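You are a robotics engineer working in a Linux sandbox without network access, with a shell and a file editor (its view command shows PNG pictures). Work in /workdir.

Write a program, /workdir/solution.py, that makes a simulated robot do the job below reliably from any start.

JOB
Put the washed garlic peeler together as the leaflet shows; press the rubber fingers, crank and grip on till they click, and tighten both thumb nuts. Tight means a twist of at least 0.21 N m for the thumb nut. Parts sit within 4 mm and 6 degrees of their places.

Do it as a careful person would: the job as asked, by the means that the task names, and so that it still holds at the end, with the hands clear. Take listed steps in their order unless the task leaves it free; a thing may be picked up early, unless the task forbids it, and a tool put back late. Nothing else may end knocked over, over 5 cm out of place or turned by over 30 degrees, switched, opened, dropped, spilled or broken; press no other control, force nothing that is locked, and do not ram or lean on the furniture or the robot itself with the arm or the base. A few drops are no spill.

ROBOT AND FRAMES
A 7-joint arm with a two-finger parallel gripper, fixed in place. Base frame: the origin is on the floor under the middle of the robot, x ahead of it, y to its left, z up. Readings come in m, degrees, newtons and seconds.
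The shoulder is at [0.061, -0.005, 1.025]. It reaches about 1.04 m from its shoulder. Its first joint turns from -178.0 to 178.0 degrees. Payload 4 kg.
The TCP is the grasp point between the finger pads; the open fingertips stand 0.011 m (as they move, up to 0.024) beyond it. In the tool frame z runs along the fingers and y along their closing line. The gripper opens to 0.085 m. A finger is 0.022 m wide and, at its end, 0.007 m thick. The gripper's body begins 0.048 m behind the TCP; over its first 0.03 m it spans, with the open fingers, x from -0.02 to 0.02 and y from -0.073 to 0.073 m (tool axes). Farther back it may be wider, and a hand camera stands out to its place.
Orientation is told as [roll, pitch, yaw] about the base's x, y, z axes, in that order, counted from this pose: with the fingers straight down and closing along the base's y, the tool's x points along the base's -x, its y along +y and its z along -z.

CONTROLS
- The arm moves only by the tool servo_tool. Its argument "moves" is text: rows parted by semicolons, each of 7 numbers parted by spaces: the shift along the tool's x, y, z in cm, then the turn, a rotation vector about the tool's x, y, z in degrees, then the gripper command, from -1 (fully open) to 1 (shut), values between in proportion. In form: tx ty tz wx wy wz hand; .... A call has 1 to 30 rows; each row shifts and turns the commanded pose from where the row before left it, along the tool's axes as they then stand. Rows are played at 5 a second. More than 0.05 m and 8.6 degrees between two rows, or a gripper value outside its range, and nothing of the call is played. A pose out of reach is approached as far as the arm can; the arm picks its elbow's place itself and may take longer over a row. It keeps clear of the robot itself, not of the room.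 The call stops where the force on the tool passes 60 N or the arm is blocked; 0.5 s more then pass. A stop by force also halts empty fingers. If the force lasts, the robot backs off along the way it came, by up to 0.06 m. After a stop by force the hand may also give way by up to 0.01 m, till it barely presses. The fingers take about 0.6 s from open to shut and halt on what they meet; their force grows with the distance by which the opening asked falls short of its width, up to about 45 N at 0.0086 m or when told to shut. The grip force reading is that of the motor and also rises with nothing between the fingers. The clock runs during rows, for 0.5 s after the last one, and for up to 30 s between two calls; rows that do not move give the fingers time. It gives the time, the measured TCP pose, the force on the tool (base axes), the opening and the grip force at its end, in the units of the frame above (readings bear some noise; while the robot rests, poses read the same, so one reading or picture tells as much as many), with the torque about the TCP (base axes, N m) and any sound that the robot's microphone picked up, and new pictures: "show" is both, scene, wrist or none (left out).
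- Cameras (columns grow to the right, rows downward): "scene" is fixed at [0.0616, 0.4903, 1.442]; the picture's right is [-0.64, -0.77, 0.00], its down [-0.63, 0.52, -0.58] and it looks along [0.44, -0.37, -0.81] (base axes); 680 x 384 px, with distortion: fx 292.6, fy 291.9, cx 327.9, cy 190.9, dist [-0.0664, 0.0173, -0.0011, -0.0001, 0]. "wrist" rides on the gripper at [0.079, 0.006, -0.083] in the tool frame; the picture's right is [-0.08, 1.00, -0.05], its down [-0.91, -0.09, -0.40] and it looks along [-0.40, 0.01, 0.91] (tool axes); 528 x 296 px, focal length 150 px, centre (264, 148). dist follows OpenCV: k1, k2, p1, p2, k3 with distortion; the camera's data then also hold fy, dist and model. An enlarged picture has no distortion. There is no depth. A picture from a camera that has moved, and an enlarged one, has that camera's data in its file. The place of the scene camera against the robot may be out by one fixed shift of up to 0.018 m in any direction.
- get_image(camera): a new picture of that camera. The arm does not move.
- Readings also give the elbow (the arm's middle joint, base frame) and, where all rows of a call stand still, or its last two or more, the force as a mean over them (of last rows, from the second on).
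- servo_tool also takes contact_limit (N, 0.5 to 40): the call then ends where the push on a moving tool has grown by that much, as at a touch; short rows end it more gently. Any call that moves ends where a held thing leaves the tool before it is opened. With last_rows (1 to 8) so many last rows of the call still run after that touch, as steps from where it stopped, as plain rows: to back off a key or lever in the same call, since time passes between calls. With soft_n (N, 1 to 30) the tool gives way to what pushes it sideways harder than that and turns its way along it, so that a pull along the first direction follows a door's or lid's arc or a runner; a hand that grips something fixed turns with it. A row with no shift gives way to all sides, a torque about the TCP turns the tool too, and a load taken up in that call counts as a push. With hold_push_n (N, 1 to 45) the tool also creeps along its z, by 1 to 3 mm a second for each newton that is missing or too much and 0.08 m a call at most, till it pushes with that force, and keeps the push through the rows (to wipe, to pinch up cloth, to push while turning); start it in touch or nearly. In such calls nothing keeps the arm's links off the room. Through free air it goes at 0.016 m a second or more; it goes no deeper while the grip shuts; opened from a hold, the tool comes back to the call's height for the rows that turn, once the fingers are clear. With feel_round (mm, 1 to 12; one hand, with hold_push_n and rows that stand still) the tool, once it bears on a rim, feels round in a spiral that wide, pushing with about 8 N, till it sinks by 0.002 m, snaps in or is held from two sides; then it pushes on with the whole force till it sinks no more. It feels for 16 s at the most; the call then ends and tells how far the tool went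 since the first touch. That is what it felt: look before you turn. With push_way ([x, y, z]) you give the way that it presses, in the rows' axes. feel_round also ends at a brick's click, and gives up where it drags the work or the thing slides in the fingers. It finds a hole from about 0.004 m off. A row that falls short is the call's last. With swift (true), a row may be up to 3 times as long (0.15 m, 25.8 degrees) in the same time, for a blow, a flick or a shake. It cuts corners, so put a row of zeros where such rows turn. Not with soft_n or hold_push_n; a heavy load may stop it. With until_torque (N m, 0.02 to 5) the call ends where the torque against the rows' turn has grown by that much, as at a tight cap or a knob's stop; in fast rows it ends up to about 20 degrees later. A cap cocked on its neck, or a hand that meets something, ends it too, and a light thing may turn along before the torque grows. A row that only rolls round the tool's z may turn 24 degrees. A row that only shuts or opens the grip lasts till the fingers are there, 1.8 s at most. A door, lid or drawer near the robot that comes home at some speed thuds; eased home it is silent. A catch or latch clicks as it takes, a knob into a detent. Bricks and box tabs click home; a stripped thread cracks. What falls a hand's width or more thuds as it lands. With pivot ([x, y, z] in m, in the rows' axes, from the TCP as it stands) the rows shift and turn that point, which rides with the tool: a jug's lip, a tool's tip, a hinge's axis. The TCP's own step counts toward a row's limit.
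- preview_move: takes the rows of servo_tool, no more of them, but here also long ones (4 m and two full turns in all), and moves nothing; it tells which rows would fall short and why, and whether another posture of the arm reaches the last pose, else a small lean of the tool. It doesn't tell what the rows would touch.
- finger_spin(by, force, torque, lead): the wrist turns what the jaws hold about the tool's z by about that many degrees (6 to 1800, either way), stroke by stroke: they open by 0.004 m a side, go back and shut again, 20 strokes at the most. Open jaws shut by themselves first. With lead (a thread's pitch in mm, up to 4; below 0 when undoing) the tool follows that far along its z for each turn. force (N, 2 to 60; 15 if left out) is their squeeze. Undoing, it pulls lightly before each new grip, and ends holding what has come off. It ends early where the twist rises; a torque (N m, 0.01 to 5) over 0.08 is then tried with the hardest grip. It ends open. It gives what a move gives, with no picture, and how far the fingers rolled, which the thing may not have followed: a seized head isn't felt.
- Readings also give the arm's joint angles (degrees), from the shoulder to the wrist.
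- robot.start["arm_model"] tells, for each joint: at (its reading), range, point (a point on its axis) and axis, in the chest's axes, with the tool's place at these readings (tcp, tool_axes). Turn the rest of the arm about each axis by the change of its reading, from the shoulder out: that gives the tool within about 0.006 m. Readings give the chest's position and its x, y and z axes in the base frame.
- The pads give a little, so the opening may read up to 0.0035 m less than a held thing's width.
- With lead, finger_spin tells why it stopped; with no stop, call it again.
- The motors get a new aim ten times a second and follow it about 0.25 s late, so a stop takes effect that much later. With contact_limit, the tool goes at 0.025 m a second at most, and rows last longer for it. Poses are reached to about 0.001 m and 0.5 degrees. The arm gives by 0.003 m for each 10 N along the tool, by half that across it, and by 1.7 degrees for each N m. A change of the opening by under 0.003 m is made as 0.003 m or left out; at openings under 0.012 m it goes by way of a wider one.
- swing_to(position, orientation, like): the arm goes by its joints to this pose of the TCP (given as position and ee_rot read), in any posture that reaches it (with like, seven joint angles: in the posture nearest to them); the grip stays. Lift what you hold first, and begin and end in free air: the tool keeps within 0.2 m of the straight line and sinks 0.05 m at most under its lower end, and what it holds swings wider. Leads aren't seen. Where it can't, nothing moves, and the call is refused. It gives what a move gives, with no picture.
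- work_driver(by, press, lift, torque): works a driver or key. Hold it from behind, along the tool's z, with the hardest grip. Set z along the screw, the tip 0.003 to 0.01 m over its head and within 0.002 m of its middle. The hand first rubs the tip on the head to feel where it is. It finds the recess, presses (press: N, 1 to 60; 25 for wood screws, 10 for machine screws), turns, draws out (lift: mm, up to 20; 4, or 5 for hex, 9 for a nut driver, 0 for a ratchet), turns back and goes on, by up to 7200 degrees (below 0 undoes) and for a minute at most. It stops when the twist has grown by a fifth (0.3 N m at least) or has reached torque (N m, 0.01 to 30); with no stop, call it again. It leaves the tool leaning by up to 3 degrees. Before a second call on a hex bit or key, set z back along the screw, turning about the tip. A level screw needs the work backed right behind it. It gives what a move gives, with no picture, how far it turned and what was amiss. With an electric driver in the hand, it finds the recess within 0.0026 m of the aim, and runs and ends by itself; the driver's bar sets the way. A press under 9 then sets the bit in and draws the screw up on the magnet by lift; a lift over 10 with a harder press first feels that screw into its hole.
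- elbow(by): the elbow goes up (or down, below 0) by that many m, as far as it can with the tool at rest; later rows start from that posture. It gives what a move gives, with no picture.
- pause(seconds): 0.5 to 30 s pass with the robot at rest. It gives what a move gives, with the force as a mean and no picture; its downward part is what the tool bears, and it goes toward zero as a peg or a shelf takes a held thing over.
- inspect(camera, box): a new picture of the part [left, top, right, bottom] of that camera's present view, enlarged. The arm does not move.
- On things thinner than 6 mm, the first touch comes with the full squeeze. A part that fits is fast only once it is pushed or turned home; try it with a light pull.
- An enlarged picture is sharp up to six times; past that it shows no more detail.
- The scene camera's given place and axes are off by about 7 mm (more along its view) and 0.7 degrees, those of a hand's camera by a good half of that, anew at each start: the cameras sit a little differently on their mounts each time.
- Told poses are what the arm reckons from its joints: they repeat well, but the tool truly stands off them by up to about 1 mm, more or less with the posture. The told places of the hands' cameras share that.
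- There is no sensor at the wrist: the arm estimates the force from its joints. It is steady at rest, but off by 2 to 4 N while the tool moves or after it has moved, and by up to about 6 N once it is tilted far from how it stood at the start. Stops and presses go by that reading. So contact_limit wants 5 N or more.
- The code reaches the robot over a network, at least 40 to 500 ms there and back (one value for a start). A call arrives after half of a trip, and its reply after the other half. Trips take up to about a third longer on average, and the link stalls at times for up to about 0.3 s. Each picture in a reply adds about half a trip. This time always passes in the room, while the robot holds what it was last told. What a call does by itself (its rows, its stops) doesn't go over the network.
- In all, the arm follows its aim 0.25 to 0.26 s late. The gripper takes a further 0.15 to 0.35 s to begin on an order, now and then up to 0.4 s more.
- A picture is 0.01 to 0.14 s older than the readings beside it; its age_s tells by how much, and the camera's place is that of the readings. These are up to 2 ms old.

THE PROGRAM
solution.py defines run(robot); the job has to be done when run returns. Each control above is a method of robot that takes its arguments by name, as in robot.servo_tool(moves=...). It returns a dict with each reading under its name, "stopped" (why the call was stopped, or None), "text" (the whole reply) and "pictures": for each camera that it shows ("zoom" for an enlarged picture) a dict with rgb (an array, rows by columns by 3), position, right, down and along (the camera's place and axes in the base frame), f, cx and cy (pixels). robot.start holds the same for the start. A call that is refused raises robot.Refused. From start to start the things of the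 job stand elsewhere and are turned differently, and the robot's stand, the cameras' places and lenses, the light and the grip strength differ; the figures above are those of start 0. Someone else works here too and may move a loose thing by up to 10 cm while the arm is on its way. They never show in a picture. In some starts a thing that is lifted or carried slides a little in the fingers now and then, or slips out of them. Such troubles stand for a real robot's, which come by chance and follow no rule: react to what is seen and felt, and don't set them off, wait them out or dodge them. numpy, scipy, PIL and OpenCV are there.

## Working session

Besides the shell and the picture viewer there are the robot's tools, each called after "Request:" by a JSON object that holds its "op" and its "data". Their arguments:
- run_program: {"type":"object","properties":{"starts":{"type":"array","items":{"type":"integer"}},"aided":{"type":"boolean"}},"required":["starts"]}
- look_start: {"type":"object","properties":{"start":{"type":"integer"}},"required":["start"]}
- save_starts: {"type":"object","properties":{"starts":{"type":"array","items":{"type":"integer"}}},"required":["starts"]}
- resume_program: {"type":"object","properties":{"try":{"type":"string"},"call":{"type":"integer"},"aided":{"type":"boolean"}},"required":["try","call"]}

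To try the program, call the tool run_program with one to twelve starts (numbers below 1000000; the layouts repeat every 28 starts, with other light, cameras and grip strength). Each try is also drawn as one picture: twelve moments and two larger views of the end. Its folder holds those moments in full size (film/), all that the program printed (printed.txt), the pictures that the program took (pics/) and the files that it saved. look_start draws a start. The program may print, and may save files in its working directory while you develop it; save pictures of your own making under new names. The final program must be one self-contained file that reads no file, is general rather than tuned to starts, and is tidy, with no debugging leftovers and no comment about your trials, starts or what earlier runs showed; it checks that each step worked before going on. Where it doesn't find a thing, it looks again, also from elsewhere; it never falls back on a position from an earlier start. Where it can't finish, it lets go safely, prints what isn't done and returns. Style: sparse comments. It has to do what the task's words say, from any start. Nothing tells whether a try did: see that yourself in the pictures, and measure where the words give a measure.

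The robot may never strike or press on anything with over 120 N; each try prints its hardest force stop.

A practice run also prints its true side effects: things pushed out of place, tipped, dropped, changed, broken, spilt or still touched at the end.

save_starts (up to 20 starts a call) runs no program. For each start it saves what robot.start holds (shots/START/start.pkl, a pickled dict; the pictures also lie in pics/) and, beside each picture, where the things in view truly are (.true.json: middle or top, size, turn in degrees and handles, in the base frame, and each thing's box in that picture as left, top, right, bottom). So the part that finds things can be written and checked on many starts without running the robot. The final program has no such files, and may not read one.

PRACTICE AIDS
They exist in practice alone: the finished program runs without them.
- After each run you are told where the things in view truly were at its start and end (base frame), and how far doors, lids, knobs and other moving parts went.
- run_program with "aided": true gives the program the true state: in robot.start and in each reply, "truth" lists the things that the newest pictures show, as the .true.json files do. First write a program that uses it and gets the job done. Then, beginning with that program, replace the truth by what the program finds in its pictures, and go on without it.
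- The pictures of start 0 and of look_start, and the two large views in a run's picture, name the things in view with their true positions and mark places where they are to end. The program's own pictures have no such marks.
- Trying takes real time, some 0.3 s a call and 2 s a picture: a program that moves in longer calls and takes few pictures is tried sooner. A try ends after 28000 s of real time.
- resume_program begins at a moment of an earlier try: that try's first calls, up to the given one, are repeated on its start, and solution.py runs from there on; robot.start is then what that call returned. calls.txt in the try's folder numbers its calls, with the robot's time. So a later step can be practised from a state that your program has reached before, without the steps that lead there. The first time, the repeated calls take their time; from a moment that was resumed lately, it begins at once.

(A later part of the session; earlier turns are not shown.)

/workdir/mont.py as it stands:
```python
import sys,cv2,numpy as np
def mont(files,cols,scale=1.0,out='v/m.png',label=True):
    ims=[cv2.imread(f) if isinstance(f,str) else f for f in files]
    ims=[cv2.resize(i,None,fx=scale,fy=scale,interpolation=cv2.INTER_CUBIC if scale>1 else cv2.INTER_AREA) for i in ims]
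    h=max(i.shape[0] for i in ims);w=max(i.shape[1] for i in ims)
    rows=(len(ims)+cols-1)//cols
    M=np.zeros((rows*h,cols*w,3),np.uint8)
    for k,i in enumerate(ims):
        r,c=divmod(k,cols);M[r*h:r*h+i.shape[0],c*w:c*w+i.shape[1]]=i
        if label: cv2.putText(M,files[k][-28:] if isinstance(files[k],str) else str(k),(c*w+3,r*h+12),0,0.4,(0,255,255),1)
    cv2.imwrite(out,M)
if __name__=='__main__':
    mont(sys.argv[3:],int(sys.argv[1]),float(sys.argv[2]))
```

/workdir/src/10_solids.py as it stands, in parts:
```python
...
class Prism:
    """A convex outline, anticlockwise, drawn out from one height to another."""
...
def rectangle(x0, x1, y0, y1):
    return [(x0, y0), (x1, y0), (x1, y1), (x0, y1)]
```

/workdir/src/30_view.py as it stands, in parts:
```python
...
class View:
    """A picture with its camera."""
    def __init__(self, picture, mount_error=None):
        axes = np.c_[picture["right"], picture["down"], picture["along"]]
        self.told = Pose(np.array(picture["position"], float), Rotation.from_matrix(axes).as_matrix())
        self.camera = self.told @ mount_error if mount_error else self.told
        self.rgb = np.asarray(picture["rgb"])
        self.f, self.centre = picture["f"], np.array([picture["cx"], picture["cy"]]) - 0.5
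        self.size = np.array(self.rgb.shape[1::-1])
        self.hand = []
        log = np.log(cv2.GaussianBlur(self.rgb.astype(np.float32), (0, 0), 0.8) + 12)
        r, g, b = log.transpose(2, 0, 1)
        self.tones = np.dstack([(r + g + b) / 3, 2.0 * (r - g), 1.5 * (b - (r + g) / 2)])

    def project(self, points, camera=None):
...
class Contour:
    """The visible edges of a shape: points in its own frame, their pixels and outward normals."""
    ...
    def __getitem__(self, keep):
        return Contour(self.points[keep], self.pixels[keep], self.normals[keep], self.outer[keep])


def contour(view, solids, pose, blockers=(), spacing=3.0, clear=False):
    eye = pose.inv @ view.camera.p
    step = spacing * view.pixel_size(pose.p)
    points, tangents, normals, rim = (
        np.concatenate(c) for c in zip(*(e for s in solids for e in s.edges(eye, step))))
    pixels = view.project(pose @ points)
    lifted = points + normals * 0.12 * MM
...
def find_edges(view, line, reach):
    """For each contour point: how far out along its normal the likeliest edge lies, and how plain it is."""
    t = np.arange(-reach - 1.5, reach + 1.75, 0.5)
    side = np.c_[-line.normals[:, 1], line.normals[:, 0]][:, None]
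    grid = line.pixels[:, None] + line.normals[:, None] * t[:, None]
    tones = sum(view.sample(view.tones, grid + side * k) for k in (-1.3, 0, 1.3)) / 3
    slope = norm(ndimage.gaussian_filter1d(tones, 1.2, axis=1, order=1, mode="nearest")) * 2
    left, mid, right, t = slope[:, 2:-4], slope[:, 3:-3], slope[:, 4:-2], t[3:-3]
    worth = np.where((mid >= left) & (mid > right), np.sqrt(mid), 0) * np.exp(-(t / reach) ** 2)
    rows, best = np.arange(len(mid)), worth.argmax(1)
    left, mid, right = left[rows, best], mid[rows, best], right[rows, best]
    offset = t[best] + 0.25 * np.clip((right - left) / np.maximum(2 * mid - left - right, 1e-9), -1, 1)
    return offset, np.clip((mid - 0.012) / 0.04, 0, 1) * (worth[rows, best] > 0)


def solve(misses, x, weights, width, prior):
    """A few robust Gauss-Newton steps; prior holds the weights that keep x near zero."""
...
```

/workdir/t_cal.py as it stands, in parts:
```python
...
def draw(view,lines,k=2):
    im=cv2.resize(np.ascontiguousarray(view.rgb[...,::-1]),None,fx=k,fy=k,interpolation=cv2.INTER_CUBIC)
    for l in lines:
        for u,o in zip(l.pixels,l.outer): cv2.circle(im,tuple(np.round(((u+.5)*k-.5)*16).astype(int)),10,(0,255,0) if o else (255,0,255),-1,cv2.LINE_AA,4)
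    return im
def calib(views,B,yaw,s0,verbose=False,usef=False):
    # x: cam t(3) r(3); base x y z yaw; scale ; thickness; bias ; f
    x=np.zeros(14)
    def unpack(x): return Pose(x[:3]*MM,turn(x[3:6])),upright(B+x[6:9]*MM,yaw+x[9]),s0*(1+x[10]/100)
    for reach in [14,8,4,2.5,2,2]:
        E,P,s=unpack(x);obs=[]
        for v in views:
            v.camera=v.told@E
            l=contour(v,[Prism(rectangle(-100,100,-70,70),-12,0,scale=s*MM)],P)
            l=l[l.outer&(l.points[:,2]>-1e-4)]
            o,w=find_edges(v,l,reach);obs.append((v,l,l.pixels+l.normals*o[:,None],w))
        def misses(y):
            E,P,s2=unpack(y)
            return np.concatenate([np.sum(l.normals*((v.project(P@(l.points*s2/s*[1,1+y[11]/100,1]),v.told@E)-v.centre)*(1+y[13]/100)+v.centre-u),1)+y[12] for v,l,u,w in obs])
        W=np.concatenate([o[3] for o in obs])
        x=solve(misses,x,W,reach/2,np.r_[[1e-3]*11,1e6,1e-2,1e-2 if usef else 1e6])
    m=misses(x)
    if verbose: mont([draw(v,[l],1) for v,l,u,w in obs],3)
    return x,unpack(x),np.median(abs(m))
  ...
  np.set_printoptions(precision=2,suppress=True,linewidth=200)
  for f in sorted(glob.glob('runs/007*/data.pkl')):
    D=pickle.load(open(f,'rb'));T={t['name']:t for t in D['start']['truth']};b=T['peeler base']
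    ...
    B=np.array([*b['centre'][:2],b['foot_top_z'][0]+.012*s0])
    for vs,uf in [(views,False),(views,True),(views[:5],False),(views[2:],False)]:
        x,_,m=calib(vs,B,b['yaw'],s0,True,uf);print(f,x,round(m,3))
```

Request:
{"op": "run_program", "data": {"starts": [0,28,4,9], "aided": true}}

```text
start 0: the program ran to its end; ended at 317 s after 192 calls; force stops 0; side effects: none; picture: runs/008_start0/film.png
truly, at the start (base frame, m): peeler base middle [0.507, 0.339, 0.793], turned -48.0 degrees; skin pan middle [0.455, 0.555, 0.748], turned -112.0 degrees; thrust collar middle [0.351, 0.449, 0.743], turned 113.0 degrees; rotor middle [0.311, 0.344, 0.789], turned -70.0 degrees; peeler drum middle [0.724, 0.243, 0.773], turned 131.0 degrees; peeler lid middle [0.63, 0.102, 0.749], turned 121.0 degrees; brass bush middle [0.686, 0.375, 0.745], turned -141.0 degrees; feed stopper middle [0.287, 0.621, 0.749], turned -111.0 degrees; rubber finger middle [0.787, -0.025, 0.744], turned 142.0 degrees; rubber finger middle [0.172, 0.44, 0.744], turned 137.0 degrees; rubber finger middle [0.175, 0.562, 0.744], turned -106.0 degrees; rubber finger middle [0.226, 0.483, 0.744], turned -146.0 degrees; rubber finger middle [0.312, 0.771, 0.744], turned 57.0 degrees; rubber finger middle [0.646, 0.425, 0.744], turned 24.0 degrees; thumb nut middle [0.339, 0.211, 0.744], turned -86.0 degrees; thumb nut middle [0.274, 0.706, 0.744], turned 137.0 degrees
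truly, at the end (base frame, m): peeler base middle [0.507, 0.339, 0.793], turned -48.0 degrees; skin pan middle [0.455, 0.555, 0.748], turned -112.0 degrees; thrust collar middle [0.351, 0.449, 0.743], turned 113.0 degrees; rotor middle [0.311, 0.344, 0.789], turned -70.0 degrees; peeler drum middle [0.724, 0.243, 0.773], turned 131.0 degrees; peeler lid middle [0.63, 0.102, 0.749], turned 121.0 degrees; feed stopper middle [0.287, 0.621, 0.749], turned -111.0 degrees; rubber finger middle [0.787, -0.025, 0.744], turned 142.0 degrees; rubber finger middle [0.172, 0.44, 0.744], turned 137.0 degrees; rubber finger middle [0.175, 0.562, 0.744], turned -106.0 degrees; rubber finger middle [0.226, 0.483, 0.744], turned -146.0 degrees; rubber finger middle [0.312, 0.771, 0.744], turned 57.0 degrees; rubber finger middle [0.646, 0.425, 0.744], turned 24.0 degrees; thumb nut middle [0.339, 0.211, 0.744], turned -86.0 degrees; thumb nut middle [0.274, 0.706, 0.744], turned 137.0 degrees; crank middle [0.618, -0.035, 0.747], turned -130.0 degrees

start 28: the program ran to its end; ended at 315 s after 192 calls; force stops 0; side effects: none; picture: runs/008_start28/film.png
truly, at the start (base frame, m): peeler base middle [0.507, 0.339, 0.793], turned -48.0 degrees; skin pan middle [0.455, 0.555, 0.748], turned -112.0 degrees; thrust collar middle [0.351, 0.449, 0.743], turned 113.0 degrees; rotor middle [0.311, 0.344, 0.789], turned -70.0 degrees; peeler drum middle [0.724, 0.243, 0.773], turned 131.0 degrees; peeler lid middle [0.63, 0.102, 0.749], turned 121.0 degrees; brass bush middle [0.686, 0.375, 0.745], turned -141.0 degrees; feed stopper middle [0.287, 0.621, 0.749], turned -111.0 degrees; rubber finger middle [0.787, -0.025, 0.744], turned 142.0 degrees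; rubber finger middle [0.172, 0.44, 0.744], turned 137.0 degrees; rubber finger middle [0.175, 0.562, 0.744], turned -106.0 degrees; rubber finger middle [0.226, 0.483, 0.744], turned -146.0 degrees; rubber finger middle [0.312, 0.771, 0.744], turned 57.0 degrees; thumb nut middle [0.339, 0.211, 0.744], turned -86.0 degrees; thumb nut middle [0.274, 0.706, 0.744], turned 137.0 degrees; crank middle [0.618, -0.035, 0.747], turned -130.0 degrees
truly, at the end (base frame, m): peeler base middle [0.507, 0.339, 0.793], turned -48.0 degrees; skin pan middle [0.455, 0.555, 0.748], turned -112.0 degrees; thrust collar middle [0.351, 0.449, 0.743], turned 113.0 degrees; rotor middle [0.311, 0.344, 0.789], turned -70.0 degrees; peeler drum middle [0.724, 0.243, 0.773], turned 131.0 degrees; peeler lid middle [0.691, 0.059, 0.749], turned 122.0 degrees; feed stopper middle [0.287, 0.621, 0.749], turned -111.0 degrees; rubber finger middle [0.787, -0.025, 0.744], turned 142.0 degrees; rubber finger middle [0.172, 0.44, 0.744], turned 137.0 degrees; rubber finger middle [0.175, 0.562, 0.744], turned -106.0 degrees; rubber finger middle [0.226, 0.483, 0.744], turned -146.0 degrees; rubber finger middle [0.312, 0.771, 0.744], turned 57.0 degrees; thumb nut middle [0.339, 0.211, 0.744], turned -86.0 degrees; thumb nut middle [0.274, 0.706, 0.744], turned 137.0 degrees; crank middle [0.618, -0.035, 0.747], turned -130.0 degrees; crank grip middle [0.876, 0.093, 0.75], turned 72.0 degrees

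start 4: the program ran to its end; ended at 37 s after 24 calls; force stops 0; side effects: none; picture: runs/008_start4/film.png
truly, at the start (base frame, m): peeler base middle [0.535, -0.072, 0.79], turned -173.0 degrees; skin pan middle [0.38, -0.556, 0.745], turned 109.0 degrees; thrust collar middle [0.438, 0.235, 0.74], turned 93.0 degrees; rotor middle [0.419, 0.086, 0.786], turned 20.0 degrees; peeler drum middle [0.329, -0.164, 0.77], turned 18.0 degrees; peeler lid middle [0.77, 0.149, 0.746], turned -108.0 degrees; brass bush middle [0.318, 0.111, 0.743], turned -114.0 degrees; feed stopper middle [0.553, 0.094, 0.746], turned 36.0 degrees; rubber finger middle [0.619, -0.182, 0.742], turned 169.0 degrees; rubber finger middle [0.369, -0.072, 0.742], turned 159.0 degrees; rubber finger middle [0.62, -0.51, 0.742], turned 150.0 degrees; rubber finger middle [0.439, -0.336, 0.742], turned -51.0 degrees; rubber finger middle [0.333, -0.007, 0.742], turned -13.0 degrees; rubber finger middle [0.29, -0.052, 0.742], turned -16.0 degrees; thumb nut middle [0.663, 0.049, 0.741], turned -46.0 degrees; thumb nut middle [0.292, 0.069, 0.741], turned 161.0 degrees
truly, at the end (base frame, m): peeler base middle [0.535, -0.072, 0.79], turned -173.0 degrees; skin pan middle [0.38, -0.556, 0.745], turned 109.0 degrees; thrust collar middle [0.438, 0.235, 0.74], turned 93.0 degrees; rotor middle [0.419, 0.086, 0.786], turned 20.0 degrees; peeler drum middle [0.329, -0.164, 0.77], turned 18.0 degrees; peeler lid middle [0.77, 0.149, 0.746], turned -108.0 degrees; brass bush middle [0.318, 0.111, 0.743], turned -114.0 degrees; feed stopper middle [0.553, 0.094, 0.746], turned 36.0 degrees; rubber finger middle [0.619, -0.182, 0.742], turned 169.0 degrees; rubber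 finger middle [0.369, -0.072, 0.742], turned 159.0 degrees; rubber finger middle [0.62, -0.51, 0.742], turned 150.0 degrees; rubber finger middle [0.439, -0.336, 0.742], turned -51.0 degrees; rubber finger middle [0.333, -0.007, 0.742], turned -13.0 degrees; rubber finger middle [0.29, -0.052, 0.742], turned -16.0 degrees; thumb nut middle [0.663, 0.049, 0.741], turned -46.0 degrees; thumb nut middle [0.292, 0.069, 0.741], turned 161.0 degrees

start 9: the program ran to its end; ended at 34 s after 24 calls; force stops 0; side effects: none; picture: runs/008_start9/film.png
truly, at the start (base frame, m): peeler base middle [0.389, 0.356, 0.792], turned -55.0 degrees; skin pan middle [0.483, 0.128, 0.749], turned -51.0 degrees; thrust collar middle [0.181, 0.408, 0.744], turned 35.0 degrees; rotor middle [0.076, 0.559, 0.788], turned 21.0 degrees; peeler drum middle [0.63, 0.269, 0.773], turned 59.0 degrees; peeler lid middle [0.239, 0.536, 0.75], turned -28.0 degrees; brass bush middle [0.514, 0.272, 0.747], turned -103.0 degrees; feed stopper middle [0.554, 0.356, 0.75], turned 88.0 degrees; rubber finger middle [0.213, 0.649, 0.746], turned 6.0 degrees; rubber finger middle [0.206, 0.28, 0.746], turned -109.0 degrees; rubber finger middle [0.124, 0.666, 0.746], turned 127.0 degrees; rubber finger middle [0.395, 0.626, 0.746], turned -173.0 degrees; rubber finger middle [0.761, 0.292, 0.746], turned -146.0 degrees; rubber finger middle [0.299, 0.649, 0.746], turned -43.0 degrees; thumb nut middle [0.441, 0.489, 0.745], turned 51.0 degrees; thumb nut middle [0.154, 0.459, 0.745], turned 56.0 degrees
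truly, at the end (base frame, m): peeler base middle [0.389, 0.356, 0.792], turned -55.0 degrees; skin pan middle [0.483, 0.128, 0.749], turned -51.0 degrees; thrust collar middle [0.181, 0.408, 0.744], turned 35.0 degrees; rotor middle [0.076, 0.559, 0.788], turned 21.0 degrees; peeler drum middle [0.63, 0.269, 0.773], turned 59.0 degrees; peeler lid middle [0.239, 0.536, 0.75], turned -28.0 degrees; brass bush middle [0.514, 0.272, 0.747], turned -103.0 degrees; feed stopper middle [0.554, 0.356, 0.75], turned 88.0 degrees; rubber finger middle [0.213, 0.649, 0.746], turned 6.0 degrees; rubber finger middle [0.206, 0.28, 0.746], turned -109.0 degrees; rubber finger middle [0.124, 0.666, 0.746], turned 127.0 degrees; rubber finger middle [0.395, 0.626, 0.746], turned -173.0 degrees; rubber finger middle [0.761, 0.292, 0.746], turned -146.0 degrees; rubber finger middle [0.299, 0.649, 0.746], turned -43.0 degrees; thumb nut middle [0.441, 0.489, 0.745], turned 51.0 degrees; thumb nut middle [0.154, 0.459, 0.745], turned 56.0 degrees
```

```bash
cd /workdir; python3 -c "
import pickle
from mont import mont
D=pickle.load(open('runs/008_start28/data.pkl','rb'))
mont([o['pic']['rgb'][...,::-1].copy() for o in D['out'] if o['tag'] in('fing','base','rotor')],4,0.95)"
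```

```text
(no output)
```

View /workdir/v/m.png

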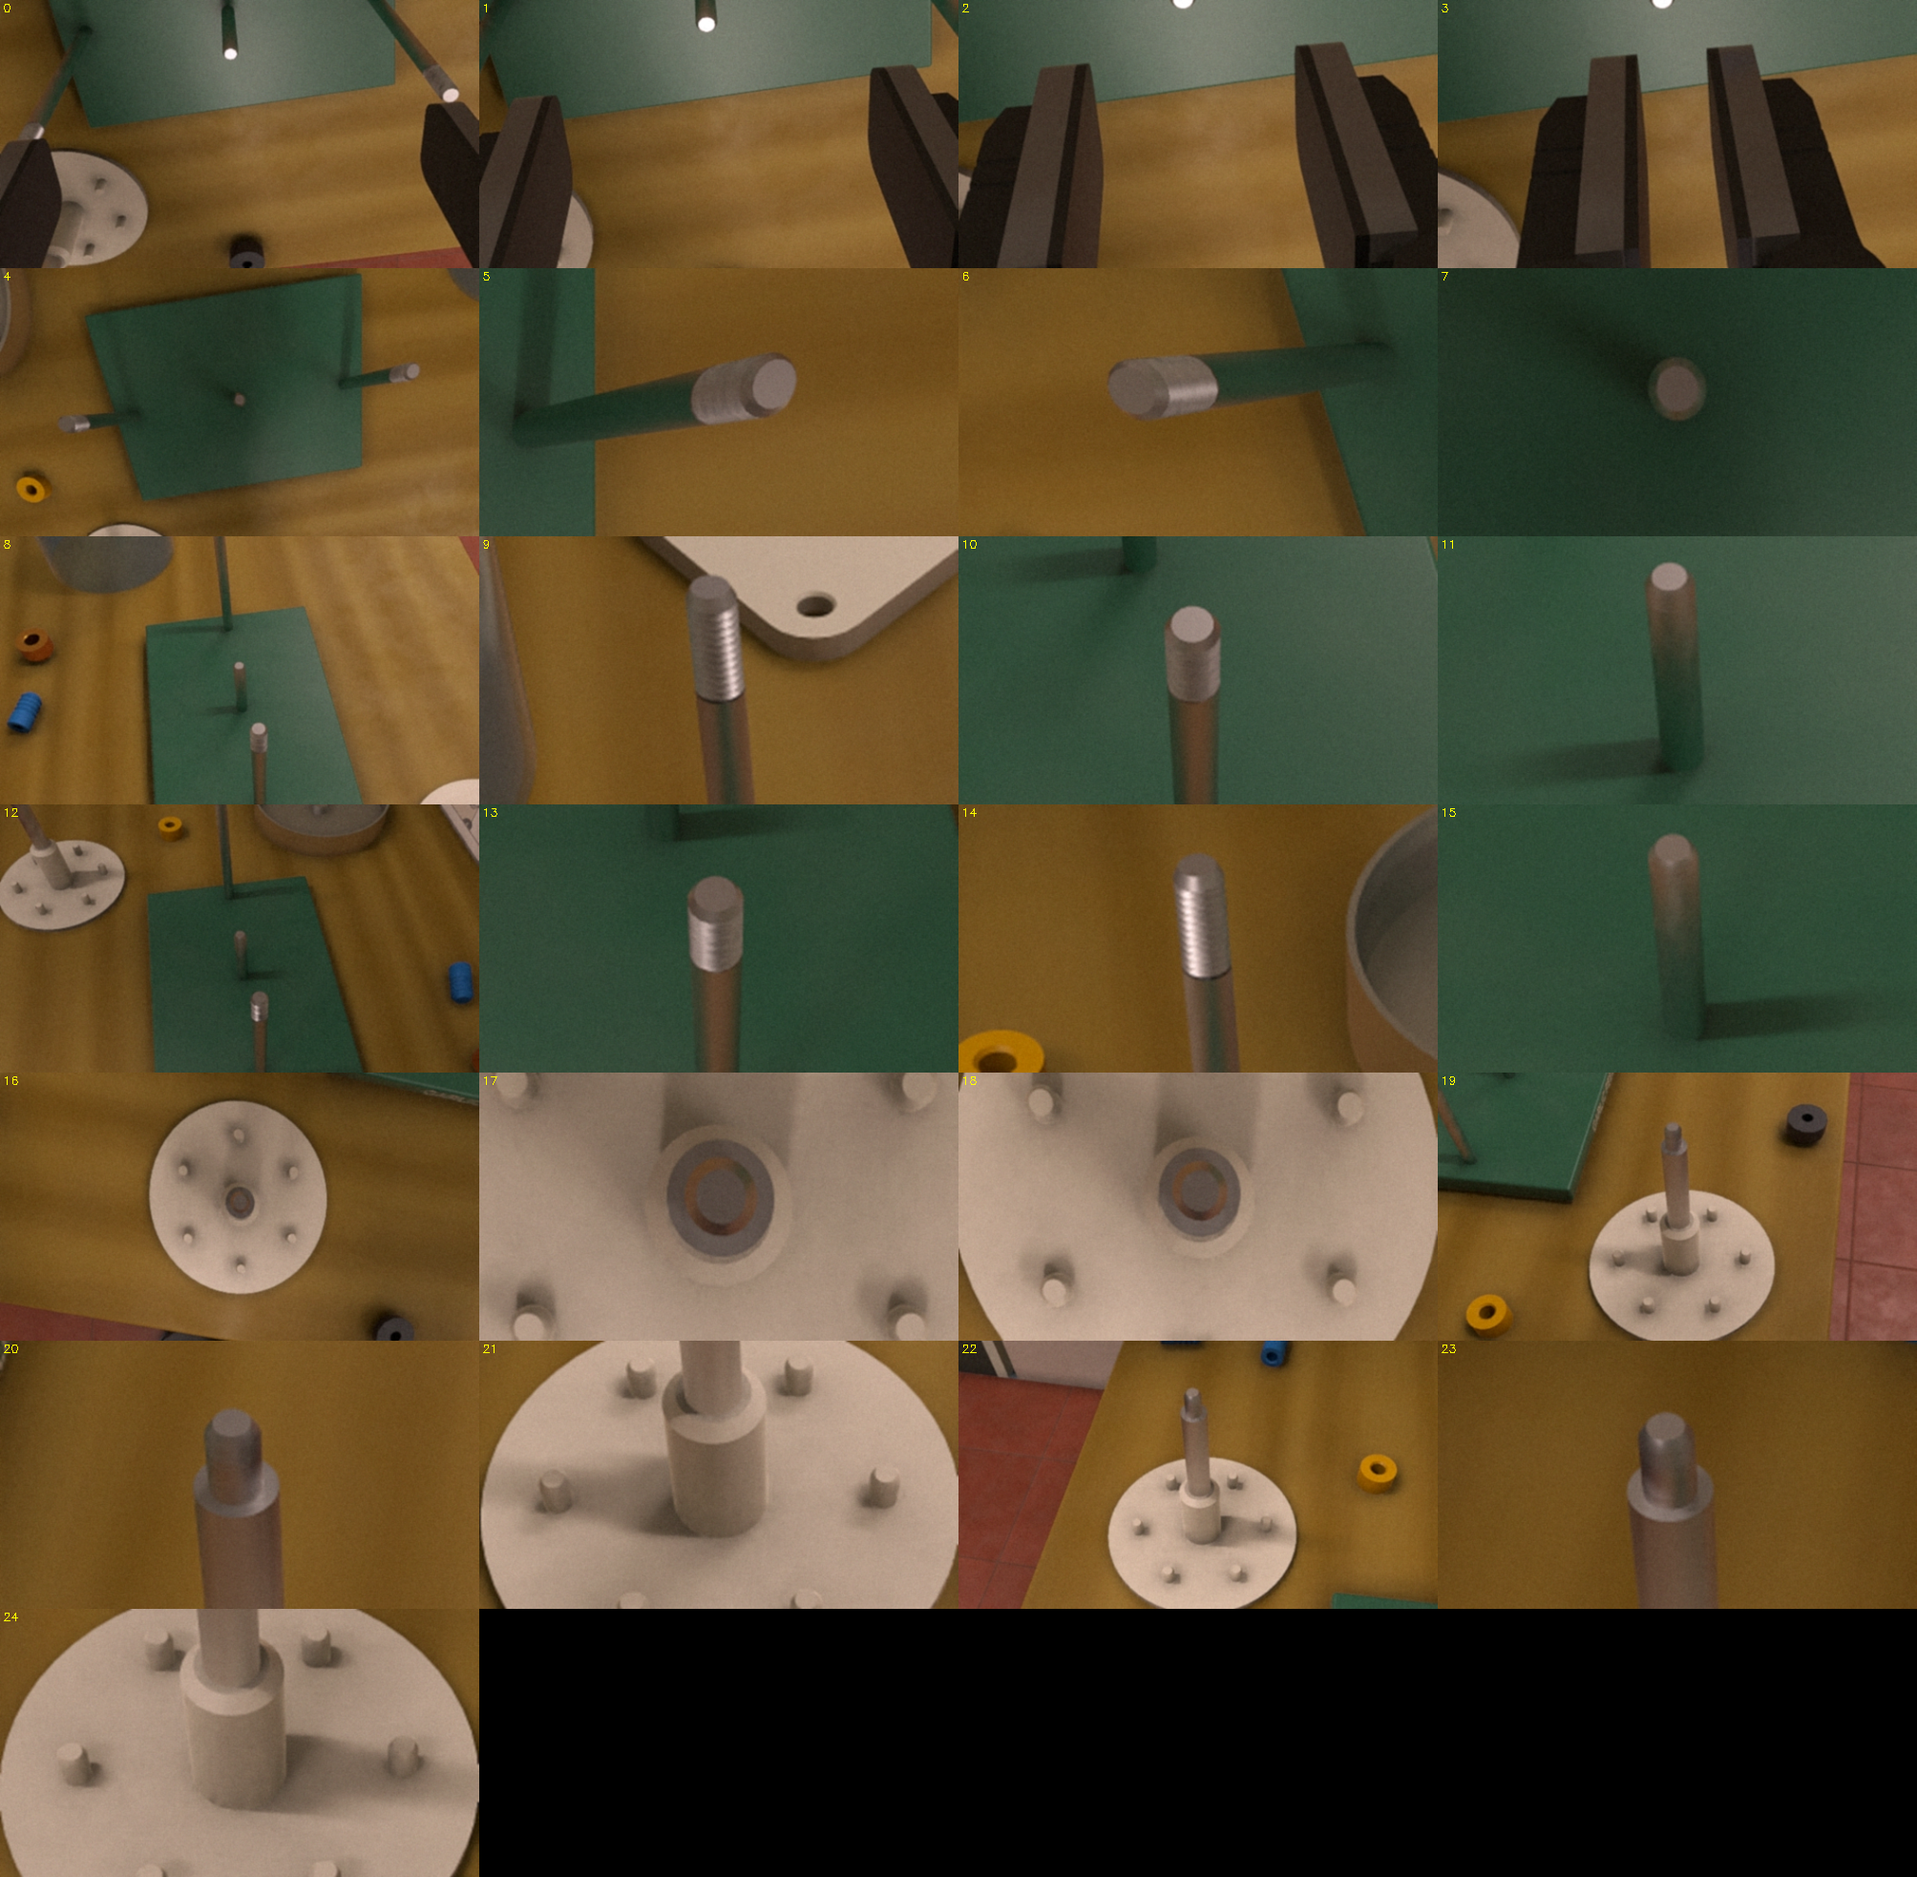

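```bash
cd /workdir; python3 - <<'E'
s=open('src/30_view.py').read()
s=s.replace('''        log = np.log(cv2.GaussianBlur(self.rgb.astype(np.float32), (0, 0), 0.8) + 12)
        r, g, b = log.transpose(2, 0, 1)
        self.tones = np.dstack([(r + g + b) / 3, 2.0 * (r - g), 1.5 * (b - (r + g) / 2)])
''','''        r, g, b = cv2.GaussianBlur(self.rgb.astype(np.float32), (0, 0), 0.7).transpose(2, 0, 1)
        self.tones = np.dstack([(r + g + b) / 3 + 15, 1.5 * (r - g), 1.2 * (b - (r + g) / 2)])
''')
s=s.replace('''    slope = norm(ndimage.gaussian_filter1d(tones, 1.2, axis=1, order=1, mode="nearest")) * 2
''','''    slope = norm(ndimage.gaussian_filter1d(tones, 1.2, axis=1, order=1, mode="nearest"))
    slope *= 2 / tones[..., 0].mean(1, keepdims=True)
''')
s=s.replace('''        return Contour(self.points[keep], self.pixels[keep], self.normals[keep], self.outer[keep])
''','''        return Contour(self.points[keep], self.pixels[keep], self.normals[keep], self.outer[keep])

    def lonely(self, gap=3.5):
        """Which points have no second edge running close beside them."""
        d = self.pixels[None] - self.pixels[:, None]
        across = abs(np.sum(d * self.normals[:, None], -1))
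        beside = (across > 0.8) & (across < gap) & (np.sum(d * d, -1) - across ** 2 < 4)
        return ~(beside & (abs(self.normals @ self.normals.T) > 0.9)).any(1)
''')
open('src/30_view.py','w').write(s)
s=open('t_cal.py').read()
s=s.replace("l=l[l.outer&(l.points[:,2]>-1e-4)]","l=l[l.outer&(l.points[:,2]>-1e-4)] if reach>5 or not ALL else l[l.lonely(5)&(l.points[:,2]>-1e-4)]")
s=s.replace("1e6,1e-2,1e-2 if usef else 1e6","1e6,1e-2 if usef else 1e6,1e6").replace("runs/007*","runs/00[78]*").replace("from mont","ALL=False\nfrom mont")
s=s.replace("for vs,uf in [(views,False),(views,True),(views[:5],False),(views[2:],False)]:","for vs,uf,ALL in [(views,False,False),(views,True,False),(views,False,True),(views,True,True)]:")
s=s.replace("sorted(glob.glob('runs/00[78]*/data.pkl'))","sorted(glob.glob('runs/00[78]*/data.pkl'),key=lambda f:f[8:])")
open('t_cal.py','w').write(s)
E
python3 t_cal.py
```

```text
runs/008_start0/data.pkl [-0.86  0.    0.26 -0.43  0.12 -0.06  0.03  1.04  0.34 -0.45 -0.5  -0.   -0.   -0.  ] 0.095
runs/008_start0/data.pkl [-0.85  0.17  0.21 -0.4   0.11 -0.06  0.03  1.04  0.36 -0.45 -0.33 -0.   -0.14 -0.  ] 0.098
runs/008_start0/data.pkl [-0.81  0.38  0.59 -0.34  0.11 -0.05  0.05  1.04 -0.11 -0.47 -0.36 -0.   -0.   -0.  ] 0.1
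runs/008_start0/data.pkl [-0.75  0.66  0.35 -0.3   0.1  -0.05  0.05  1.02  0.15 -0.47  0.03 -0.   -0.38 -0.  ] 0.106
runs/007_start0/data.pkl [-0.6   0.74 -1.7  -0.42  0.05  0.07 -0.04  0.96  0.7  -0.61  0.16 -0.   -0.    0.  ] 0.119
runs/007_start0/data.pkl [-0.62  0.78 -1.59 -0.41  0.06  0.07 -0.03  0.95  0.75 -0.61  0.23 -0.   -0.12  0.  ] 0.116
runs/007_start0/data.pkl [-0.61  0.77 -1.39 -0.4   0.05  0.07 -0.03  0.96  0.61 -0.61  0.09 -0.   -0.    0.  ] 0.125
runs/007_start0/data.pkl [-0.62  0.85 -1.3  -0.38  0.06  0.07 -0.02  0.96  0.69 -0.61  0.24 -0.   -0.19  0.  ] 0.118
runs/008_start28/data.pkl [-0.44 -0.88  7.05 -0.01  0.18  0.01  0.21 -0.12  0.42 -0.48 -0.36 -0.   -0.    0.  ] 0.106
runs/008_start28/data.pkl [-0.38 -0.59  6.86  0.04  0.17  0.    0.21 -0.13  0.57 -0.48  0.15  0.   -0.45 -0.  ] 0.106
runs/008_start28/data.pkl [-0.35 -0.35  7.01  0.08  0.17 -0.01  0.22 -0.13  0.32 -0.47 -0.2  -0.   -0.    0.  ] 0.122
runs/008_start28/data.pkl [-0.32 -0.22  6.82  0.1   0.17 -0.01  0.22 -0.15  0.52 -0.47  0.13  0.   -0.32  0.  ] 0.122
runs/007_start4/data.pkl [ 1.28 -1.93 -0.95 -0.33 -0.19  1.08 -0.39  0.81  1.32 -0.79 -0.56 -0.   -0.   -0.  ] 0.17
runs/007_start4/data.pkl [ 1.54 -1.5  -2.31 -0.3  -0.21  0.97 -0.41  0.85  2.03 -0.67  0.52 -0.   -0.83 -0.  ] 0.126
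runs/007_start4/data.pkl [ 0.56 -2.35 -1.21 -0.41 -0.02  1.01 -0.39  0.71  1.32 -0.66 -0.51 -0.   -0.   -0.  ] 0.174
runs/007_start4/data.pkl [ 0.56 -2.1  -1.18 -0.34 -0.02  0.98 -0.39  0.73  1.6  -0.6   0.02 -0.   -0.61 -0.  ] 0.152
runs/008_start4/data.pkl [ 1.29 -3.58  0.3  -0.49  0.09  0.22 -0.32  0.74 -0.13  0.15 -0.56 -0.   -0.   -0.  ] 0.194
runs/008_start4/data.pkl [ 1.35 -3.58  0.1  -0.47  0.08  0.22 -0.31  0.75  0.37  0.16  0.14 -0.   -0.87 -0.  ] 0.19
runs/008_start4/data.pkl [ 1.22 -3.69  0.14 -0.52  0.1   0.22 -0.33  0.74  0.04  0.15 -0.6  -0.   -0.   -0.  ] 0.185
runs/008_start4/data.pkl [ 1.37 -3.51  0.22 -0.46  0.08  0.23 -0.31  0.74  0.2   0.15  0.1  -0.   -0.79 -0.  ] 0.187
runs/007_start6/data.pkl [ 2.04  0.47 -8.1  -0.05 -0.5   0.62  0.48  0.14  1.1  -0.81 -0.02 -0.   -0.   -0.  ] 0.13
runs/007_start6/data.pkl [ 2.12  0.88 -8.04  0.04 -0.55  0.72  0.49  0.15  1.32 -0.94  0.53 -0.   -0.56  0.  ] 0.123
runs/007_start6/data.pkl [ 2.14  0.55 -8.17 -0.04 -0.53  0.63  0.49  0.14  1.1  -0.83  0.   -0.   -0.   -0.  ] 0.127
runs/007_start6/data.pkl [ 2.11  0.86 -7.99  0.04 -0.55  0.71  0.49  0.15  1.32 -0.93  0.52 -0.   -0.57  0.  ] 0.124
runs/007_start9/data.pkl [ 1.04 -1.82 -5.96 -0.12 -0.38  0.57  0.16 -0.23  0.39 -0.71  0.2   0.    0.    0.  ] 0.132
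runs/007_start9/data.pkl [ 1.07 -1.89 -6.   -0.14 -0.39  0.59  0.16 -0.23  0.32 -0.74  0.06 -0.    0.16  0.  ] 0.14
runs/007_start9/data.pkl [ 0.97 -1.95 -6.32 -0.16 -0.36  0.56  0.19 -0.21  0.43 -0.7   0.28 -0.    0.    0.  ] 0.15
runs/007_start9/data.pkl [ 0.99 -1.99 -6.33 -0.17 -0.37  0.57  0.19 -0.21  0.4  -0.71  0.21 -0.    0.06  0.  ] 0.15
runs/008_start9/data.pkl [ 0.2  -2.33 -4.14 -0.08 -0.04  0.04 -0.03 -0.04  0.29 -0.13 -0.54 -0.   -0.    0.  ] 0.134
runs/008_start9/data.pkl [ 0.2  -1.74 -4.25  0.02 -0.04  0.05 -0.04 -0.06  0.44 -0.13  0.05  0.   -0.5  -0.  ] 0.124
runs/008_start9/data.pkl [ 0.26 -1.82 -4.21 -0.01 -0.05  0.05 -0.01 -0.12  0.3  -0.14 -0.42 -0.   -0.   -0.  ] 0.148
runs/008_start9/data.pkl [ 0.21 -1.15 -4.39  0.11 -0.05  0.05 -0.02 -0.13  0.54 -0.15  0.45  0.   -0.75 -0.  ] 0.131
```

```bash
cd /workdir; python3 - <<'E'
s=open('src/30_view.py').read()
s=s.replace('''        r, g, b = cv2.GaussianBlur(self.rgb.astype(np.float32), (0, 0), 0.7).transpose(2, 0, 1)
        self.tones = np.dstack([(r + g + b) / 3 + 15, 1.5 * (r - g), 1.2 * (b - (r + g) / 2)])
''','''        self.light = cv2.GaussianBlur((self.rgb.astype(np.float32) / 255) ** 2.2, (0, 0), 0.7)
        r, g, b = self.light.transpose(2, 0, 1)
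        self.tones = np.dstack([(r + g + b) / 3 + 0.015, r - g, b - (r + g) / 2])
''')
s=s.replace("np.clip((mid - 0.012) / 0.04, 0, 1)","np.clip((mid - 0.02) / 0.07, 0, 1)")
open('src/30_view.py','w').write(s)
E
sed -i 's/for vs,uf,ALL in .*/for vs,uf,ALL in [(views,False,False),(views,True,False)]:/' t_cal.py; python3 t_cal.py
cat > gfit.py <<'E'
from t_cal import *
from scipy.spatial import cKDTree
np.set_printoptions(precision=2,suppress=True,linewidth=200)
def gfit(x0,items,prior,reaches=(10,6,4,2.5,2,2),h=0.02):
    """items: list of (view, fn(x)->Contour (sets the camera), keep(Contour)->mask, indices of x that matter)"""
    x=np.array(x0,float);x0=x.copy();prior=np.array(prior,float)
    for reach in reaches:
        J=[];M=[];W=[];lines=[]
        for v,fn,keep,idx in items:
            l=fn(x);l=l[keep(l,reach)];lines.append(l)
            if len(l.pixels)==0: continue
            o,w=find_edges(v,l,reach);u=l.pixels+l.normals*o[:,None]
            j=np.zeros((len(u),len(x)))
            for i in idx:
                y=x.copy();y[i]+=h;l2=fn(y)
                d,k=cKDTree(np.c_[l2.points*4000,l2.normals*5]).query(np.c_[l.points*4000,l.normals*5])
                j[:,i]=np.where(d<2.5,np.sum((l2.pixels[k]-l.pixels)*unit(l.normals+l2.normals[k]),1)/h,0)
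            w=w*(abs(j).max(1)<40)
            J.append(j);M.append(-o);W.append(w)
        J=np.concatenate(J);M=np.concatenate(M);W=np.concatenate(W);st=np.zeros_like(x)
        for _ in range(6):
            w=W/(1+((M+J@st)/(reach/2))**2)**2
            st=-np.linalg.solve(J.T@(J*w[:,None])+np.diag(prior),J.T@(w*M)+prior*(x-x0))
        x+=st
    return x,lines,np.median(abs(M[W>.3]))
def join(ls): return Contour(*[np.concatenate([getattr(l,k) for l in ls]) for k in('points','pixels','normals','outer')])
E
cat > t_pad.py <<'E'
from gfit import *
def pads(w,hw,rc,rz,th,g,tip):
    a=np.radians(np.linspace(0,90,7))
    q=np.c_[hw-rc+rc*np.cos(a),tip-rz+rz*np.sin(a)]
    o=np.r_[[[hw,tip-37]],q,(q*[-1,1])[::-1],[[-hw,tip-37]]]
    return [Prism(o,w/2+g,w/2+g+th,scale=MM),Prism(o,-w/2-g-th,-w/2-g,scale=MM)]
PF=Pose(np.zeros(3),np.c_[X,Z,-Y])
def tipz(w): return 11+np.sqrt(57.15**2-(w/2-4.9)**2)-43.04
items=[];x0=[11,4,4,5.2,0,0,0,0,0];prior=[1e-2]*9;runs=['008_start0','008_start28','008_start4','008_start9']
for f in runs:
    D=pickle.load(open(f'runs/{f}/data.pkl','rb'));T={t['name']:t for t in D['start']['truth']};b=T['peeler base']
    views=[View(o['pic']) for o in D['out'] if o['tag']=='cal']
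    s0=sum(b['size'])/.4553;B=np.array([*b['centre'][:2],b['foot_top_z'][0]+.012*s0])
    xc,_,m=calib(views,B,b['yaw'],s0);n=len(x0);x0+=list(xc[:11]);prior+=[1e-3]*11
    try: views+=[View(o['pic']) for o in pickle.load(open(f'runs/007{f[3:]}/data.pkl','rb'))['out'] if o['tag']=='cal']
    except FileNotFoundError: pass
    for v in views:
        def fn(x,v=v,n=n,B=B,b=b,s0=s0):
            y=x[n:];v.camera=v.told@Pose(y[:3]*MM,turn(y[3:6]))
            return contour(v,[Prism(rectangle(-100,100,-70,70),-12,0,scale=s0*(1+y[10]/100)*MM)],upright(B+y[6:9]*MM,b['yaw']+y[9]),spacing=5)
        items.append((v,fn,lambda l,r:l.outer&(l.points[:,2]>-1e-4),range(n,n+11)))
    for k,o in enumerate([o for o in D['out'] if o['tag']=='fing']):
        v=View(o['pic']);L=o['last'];tool=Pose(np.array(L['position']),Rotation.from_euler('xyz',L['ee_rot'],degrees=True).as_matrix()@np.diag([-1.,1,-1]))
        if k==0:
            ms=[(Pose(np.array(q['last']['position']),Rotation.from_euler('xyz',q['last']['ee_rot'],degrees=True).as_matrix()@np.diag([-1.,1,-1])).inv@View(q['pic']).told) for q in D['out']]
            mount=Pose(np.mean([m.p for m in ms],0),Rotation.from_matrix([m.R for m in ms]).mean().as_matrix());print('mount sd',np.std([m.p for m in ms],0)*1000)
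        tool=v.told@mount.inv;w=L['grip_width']*1000;print(w)
        def fn(x,v=v,n=n,tool=tool,w=w,k=k):
            y=x[n:];v.camera=v.told@Pose(y[:3]*MM,turn(y[3:6]))
            return contour(v,pads(w,*x[:5],tipz(w)+x[5+k]),tool@PF)
        def keep(l,r,w=w): return l.outer&((abs(l.points[:,2])<(w/2+2)*MM)|(l.points[:,1]>(tipz(w)-9)*MM))&(l.points[:,1]>(tipz(w)-30)*MM)
        items.append((v,fn,keep,[0,1,2,3,4,5+k,*range(n,n+6)]));v.pad=True
x,lines,m=gfit(x0,items,prior,(14,10,6,4,2.5,2,2))
print(x[:9],m)
for i,f in enumerate(runs): print(f,x[9+11*i:20+11*i],np.array(x0[9+11*i:15+11*i]))
mont([draw(it[0],[l],1) for it,l in zip(items,lines) if hasattr(it[0],'pad')],4,.95)
pickle.dump({f:x[9+11*i:20+11*i] for i,f in enumerate(runs)},open('cal.pkl','wb'))
E
time python3 t_pad.py
```

```text
runs/008_start0/data.pkl [-1.07 -0.35  0.28 -0.49  0.15 -0.06 -0.04  1.02  0.76 -0.43 -0.9  -0.   -0.    0.  ] 0.188
runs/008_start0/data.pkl [-0.96  0.3   0.09 -0.37  0.13 -0.06 -0.03  0.99  0.92 -0.43 -0.18 -0.   -0.6  -0.  ] 0.199
runs/007_start0/data.pkl [-0.75  0.74 -1.84 -0.42  0.14 -0.11 -0.03  0.84  1.4  -0.42 -0.24 -0.   -0.    0.  ] 0.165
runs/007_start0/data.pkl [-0.72  0.86 -1.28 -0.36  0.12 -0.09 -0.02  0.85  1.56 -0.44  0.14 -0.   -0.6   0.  ] 0.147
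runs/008_start28/data.pkl [-0.46 -0.99  6.96 -0.04  0.19 -0.    0.19 -0.24  1.1  -0.5  -0.58 -0.   -0.    0.  ] 0.14
runs/008_start28/data.pkl [-0.4  -0.7   6.79  0.02  0.18 -0.01  0.19 -0.25  1.21 -0.5  -0.05 -0.   -0.47  0.  ] 0.131
runs/007_start4/data.pkl [ 1.5  -2.13  0.02 -0.31 -0.18  0.92 -0.49  0.7   2.01 -0.64 -1.15 -0.   -0.   -0.  ] 0.165
runs/007_start4/data.pkl [ 1.71 -1.78 -0.77 -0.28 -0.2   0.84 -0.5   0.72  2.43 -0.56 -0.48  0.   -0.52 -0.  ] 0.17
runs/008_start4/data.pkl [ 1.07 -4.03 -0.04 -0.59  0.12  0.23 -0.5   0.68  0.62  0.13 -0.77 -0.   -0.   -0.  ] 0.238
runs/008_start4/data.pkl [ 1.11 -3.95 -0.19 -0.57  0.11  0.23 -0.49  0.68  0.88  0.13 -0.44 -0.   -0.39 -0.  ] 0.242
runs/007_start6/data.pkl [ 1.45  0.87 -8.14  0.01 -0.31  0.42  0.43 -0.04  1.75 -0.53 -0.14 -0.   -0.    0.  ] 0.191
runs/007_start6/data.pkl [ 1.55  1.23 -7.88  0.12 -0.38  0.57  0.42  0.01  2.   -0.7   0.5  -0.   -0.7   0.  ] 0.188
runs/007_start9/data.pkl [ 1.12 -1.92 -6.09 -0.13 -0.31  0.35  0.15 -0.27  0.75 -0.48  0.36  0.    0.    0.  ] 0.174
runs/007_start9/data.pkl [ 1.13 -1.99 -6.29 -0.16 -0.32  0.37  0.15 -0.27  0.67 -0.5   0.24 -0.    0.19  0.  ] 0.18
runs/008_start9/data.pkl [ 0.37 -3.79 -4.19 -0.32 -0.05  0.   -0.08 -0.05  0.77 -0.1  -0.81 -0.   -0.    0.  ] 0.159
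runs/008_start9/data.pkl [ 0.35 -3.01 -4.35 -0.19 -0.05  0.01 -0.09 -0.08  0.98 -0.11 -0.12 -0.   -0.57 -0.  ] 0.151
mount sd [0.23 0.16 0.18]
85.1
55.300000000000004
30.4
10.5
mount sd [0.24 0.19 0.22]
85.1
55.199999999999996
29.9
9.9
mount sd [0.15 0.13 0.22]
85.3
55.1
30.0
10.0
mount sd [0.17 0.2  0.2 ]
85.2
55.199999999999996
30.0
10.1
[11.    5.03  4.84  6.61  0.11  0.93  0.58  0.3   0.2 ] 0.20615680515766144
008_start0 [-0.9   0.6  -0.5  -0.39  0.14 -0.06 -0.04  0.86  1.43 -0.44 -0.75] [-1.07 -0.35  0.28 -0.49  0.15 -0.06]
008_start28 [-0.58 -0.71  7.22  0.03  0.21  0.01  0.19 -0.21  0.82 -0.5  -0.53] [-0.46 -0.99  6.96 -0.04  0.19 -0.  ]
008_start4 [ 1.32 -2.61 -0.85 -0.43  0.07  0.23 -0.58  0.64  1.71  0.1  -0.76] [ 1.07 -4.03 -0.04 -0.59  0.12  0.23]
008_start9 [-0.08 -2.18 -4.16 -0.06  0.02  0.04  0.08 -0.2   0.62 -0.09 -0.38] [ 0.37 -3.79 -4.19 -0.32 -0.05  0.  ]
real	0m7.247s
user	0m7.149s
sys	0m0.376s
```

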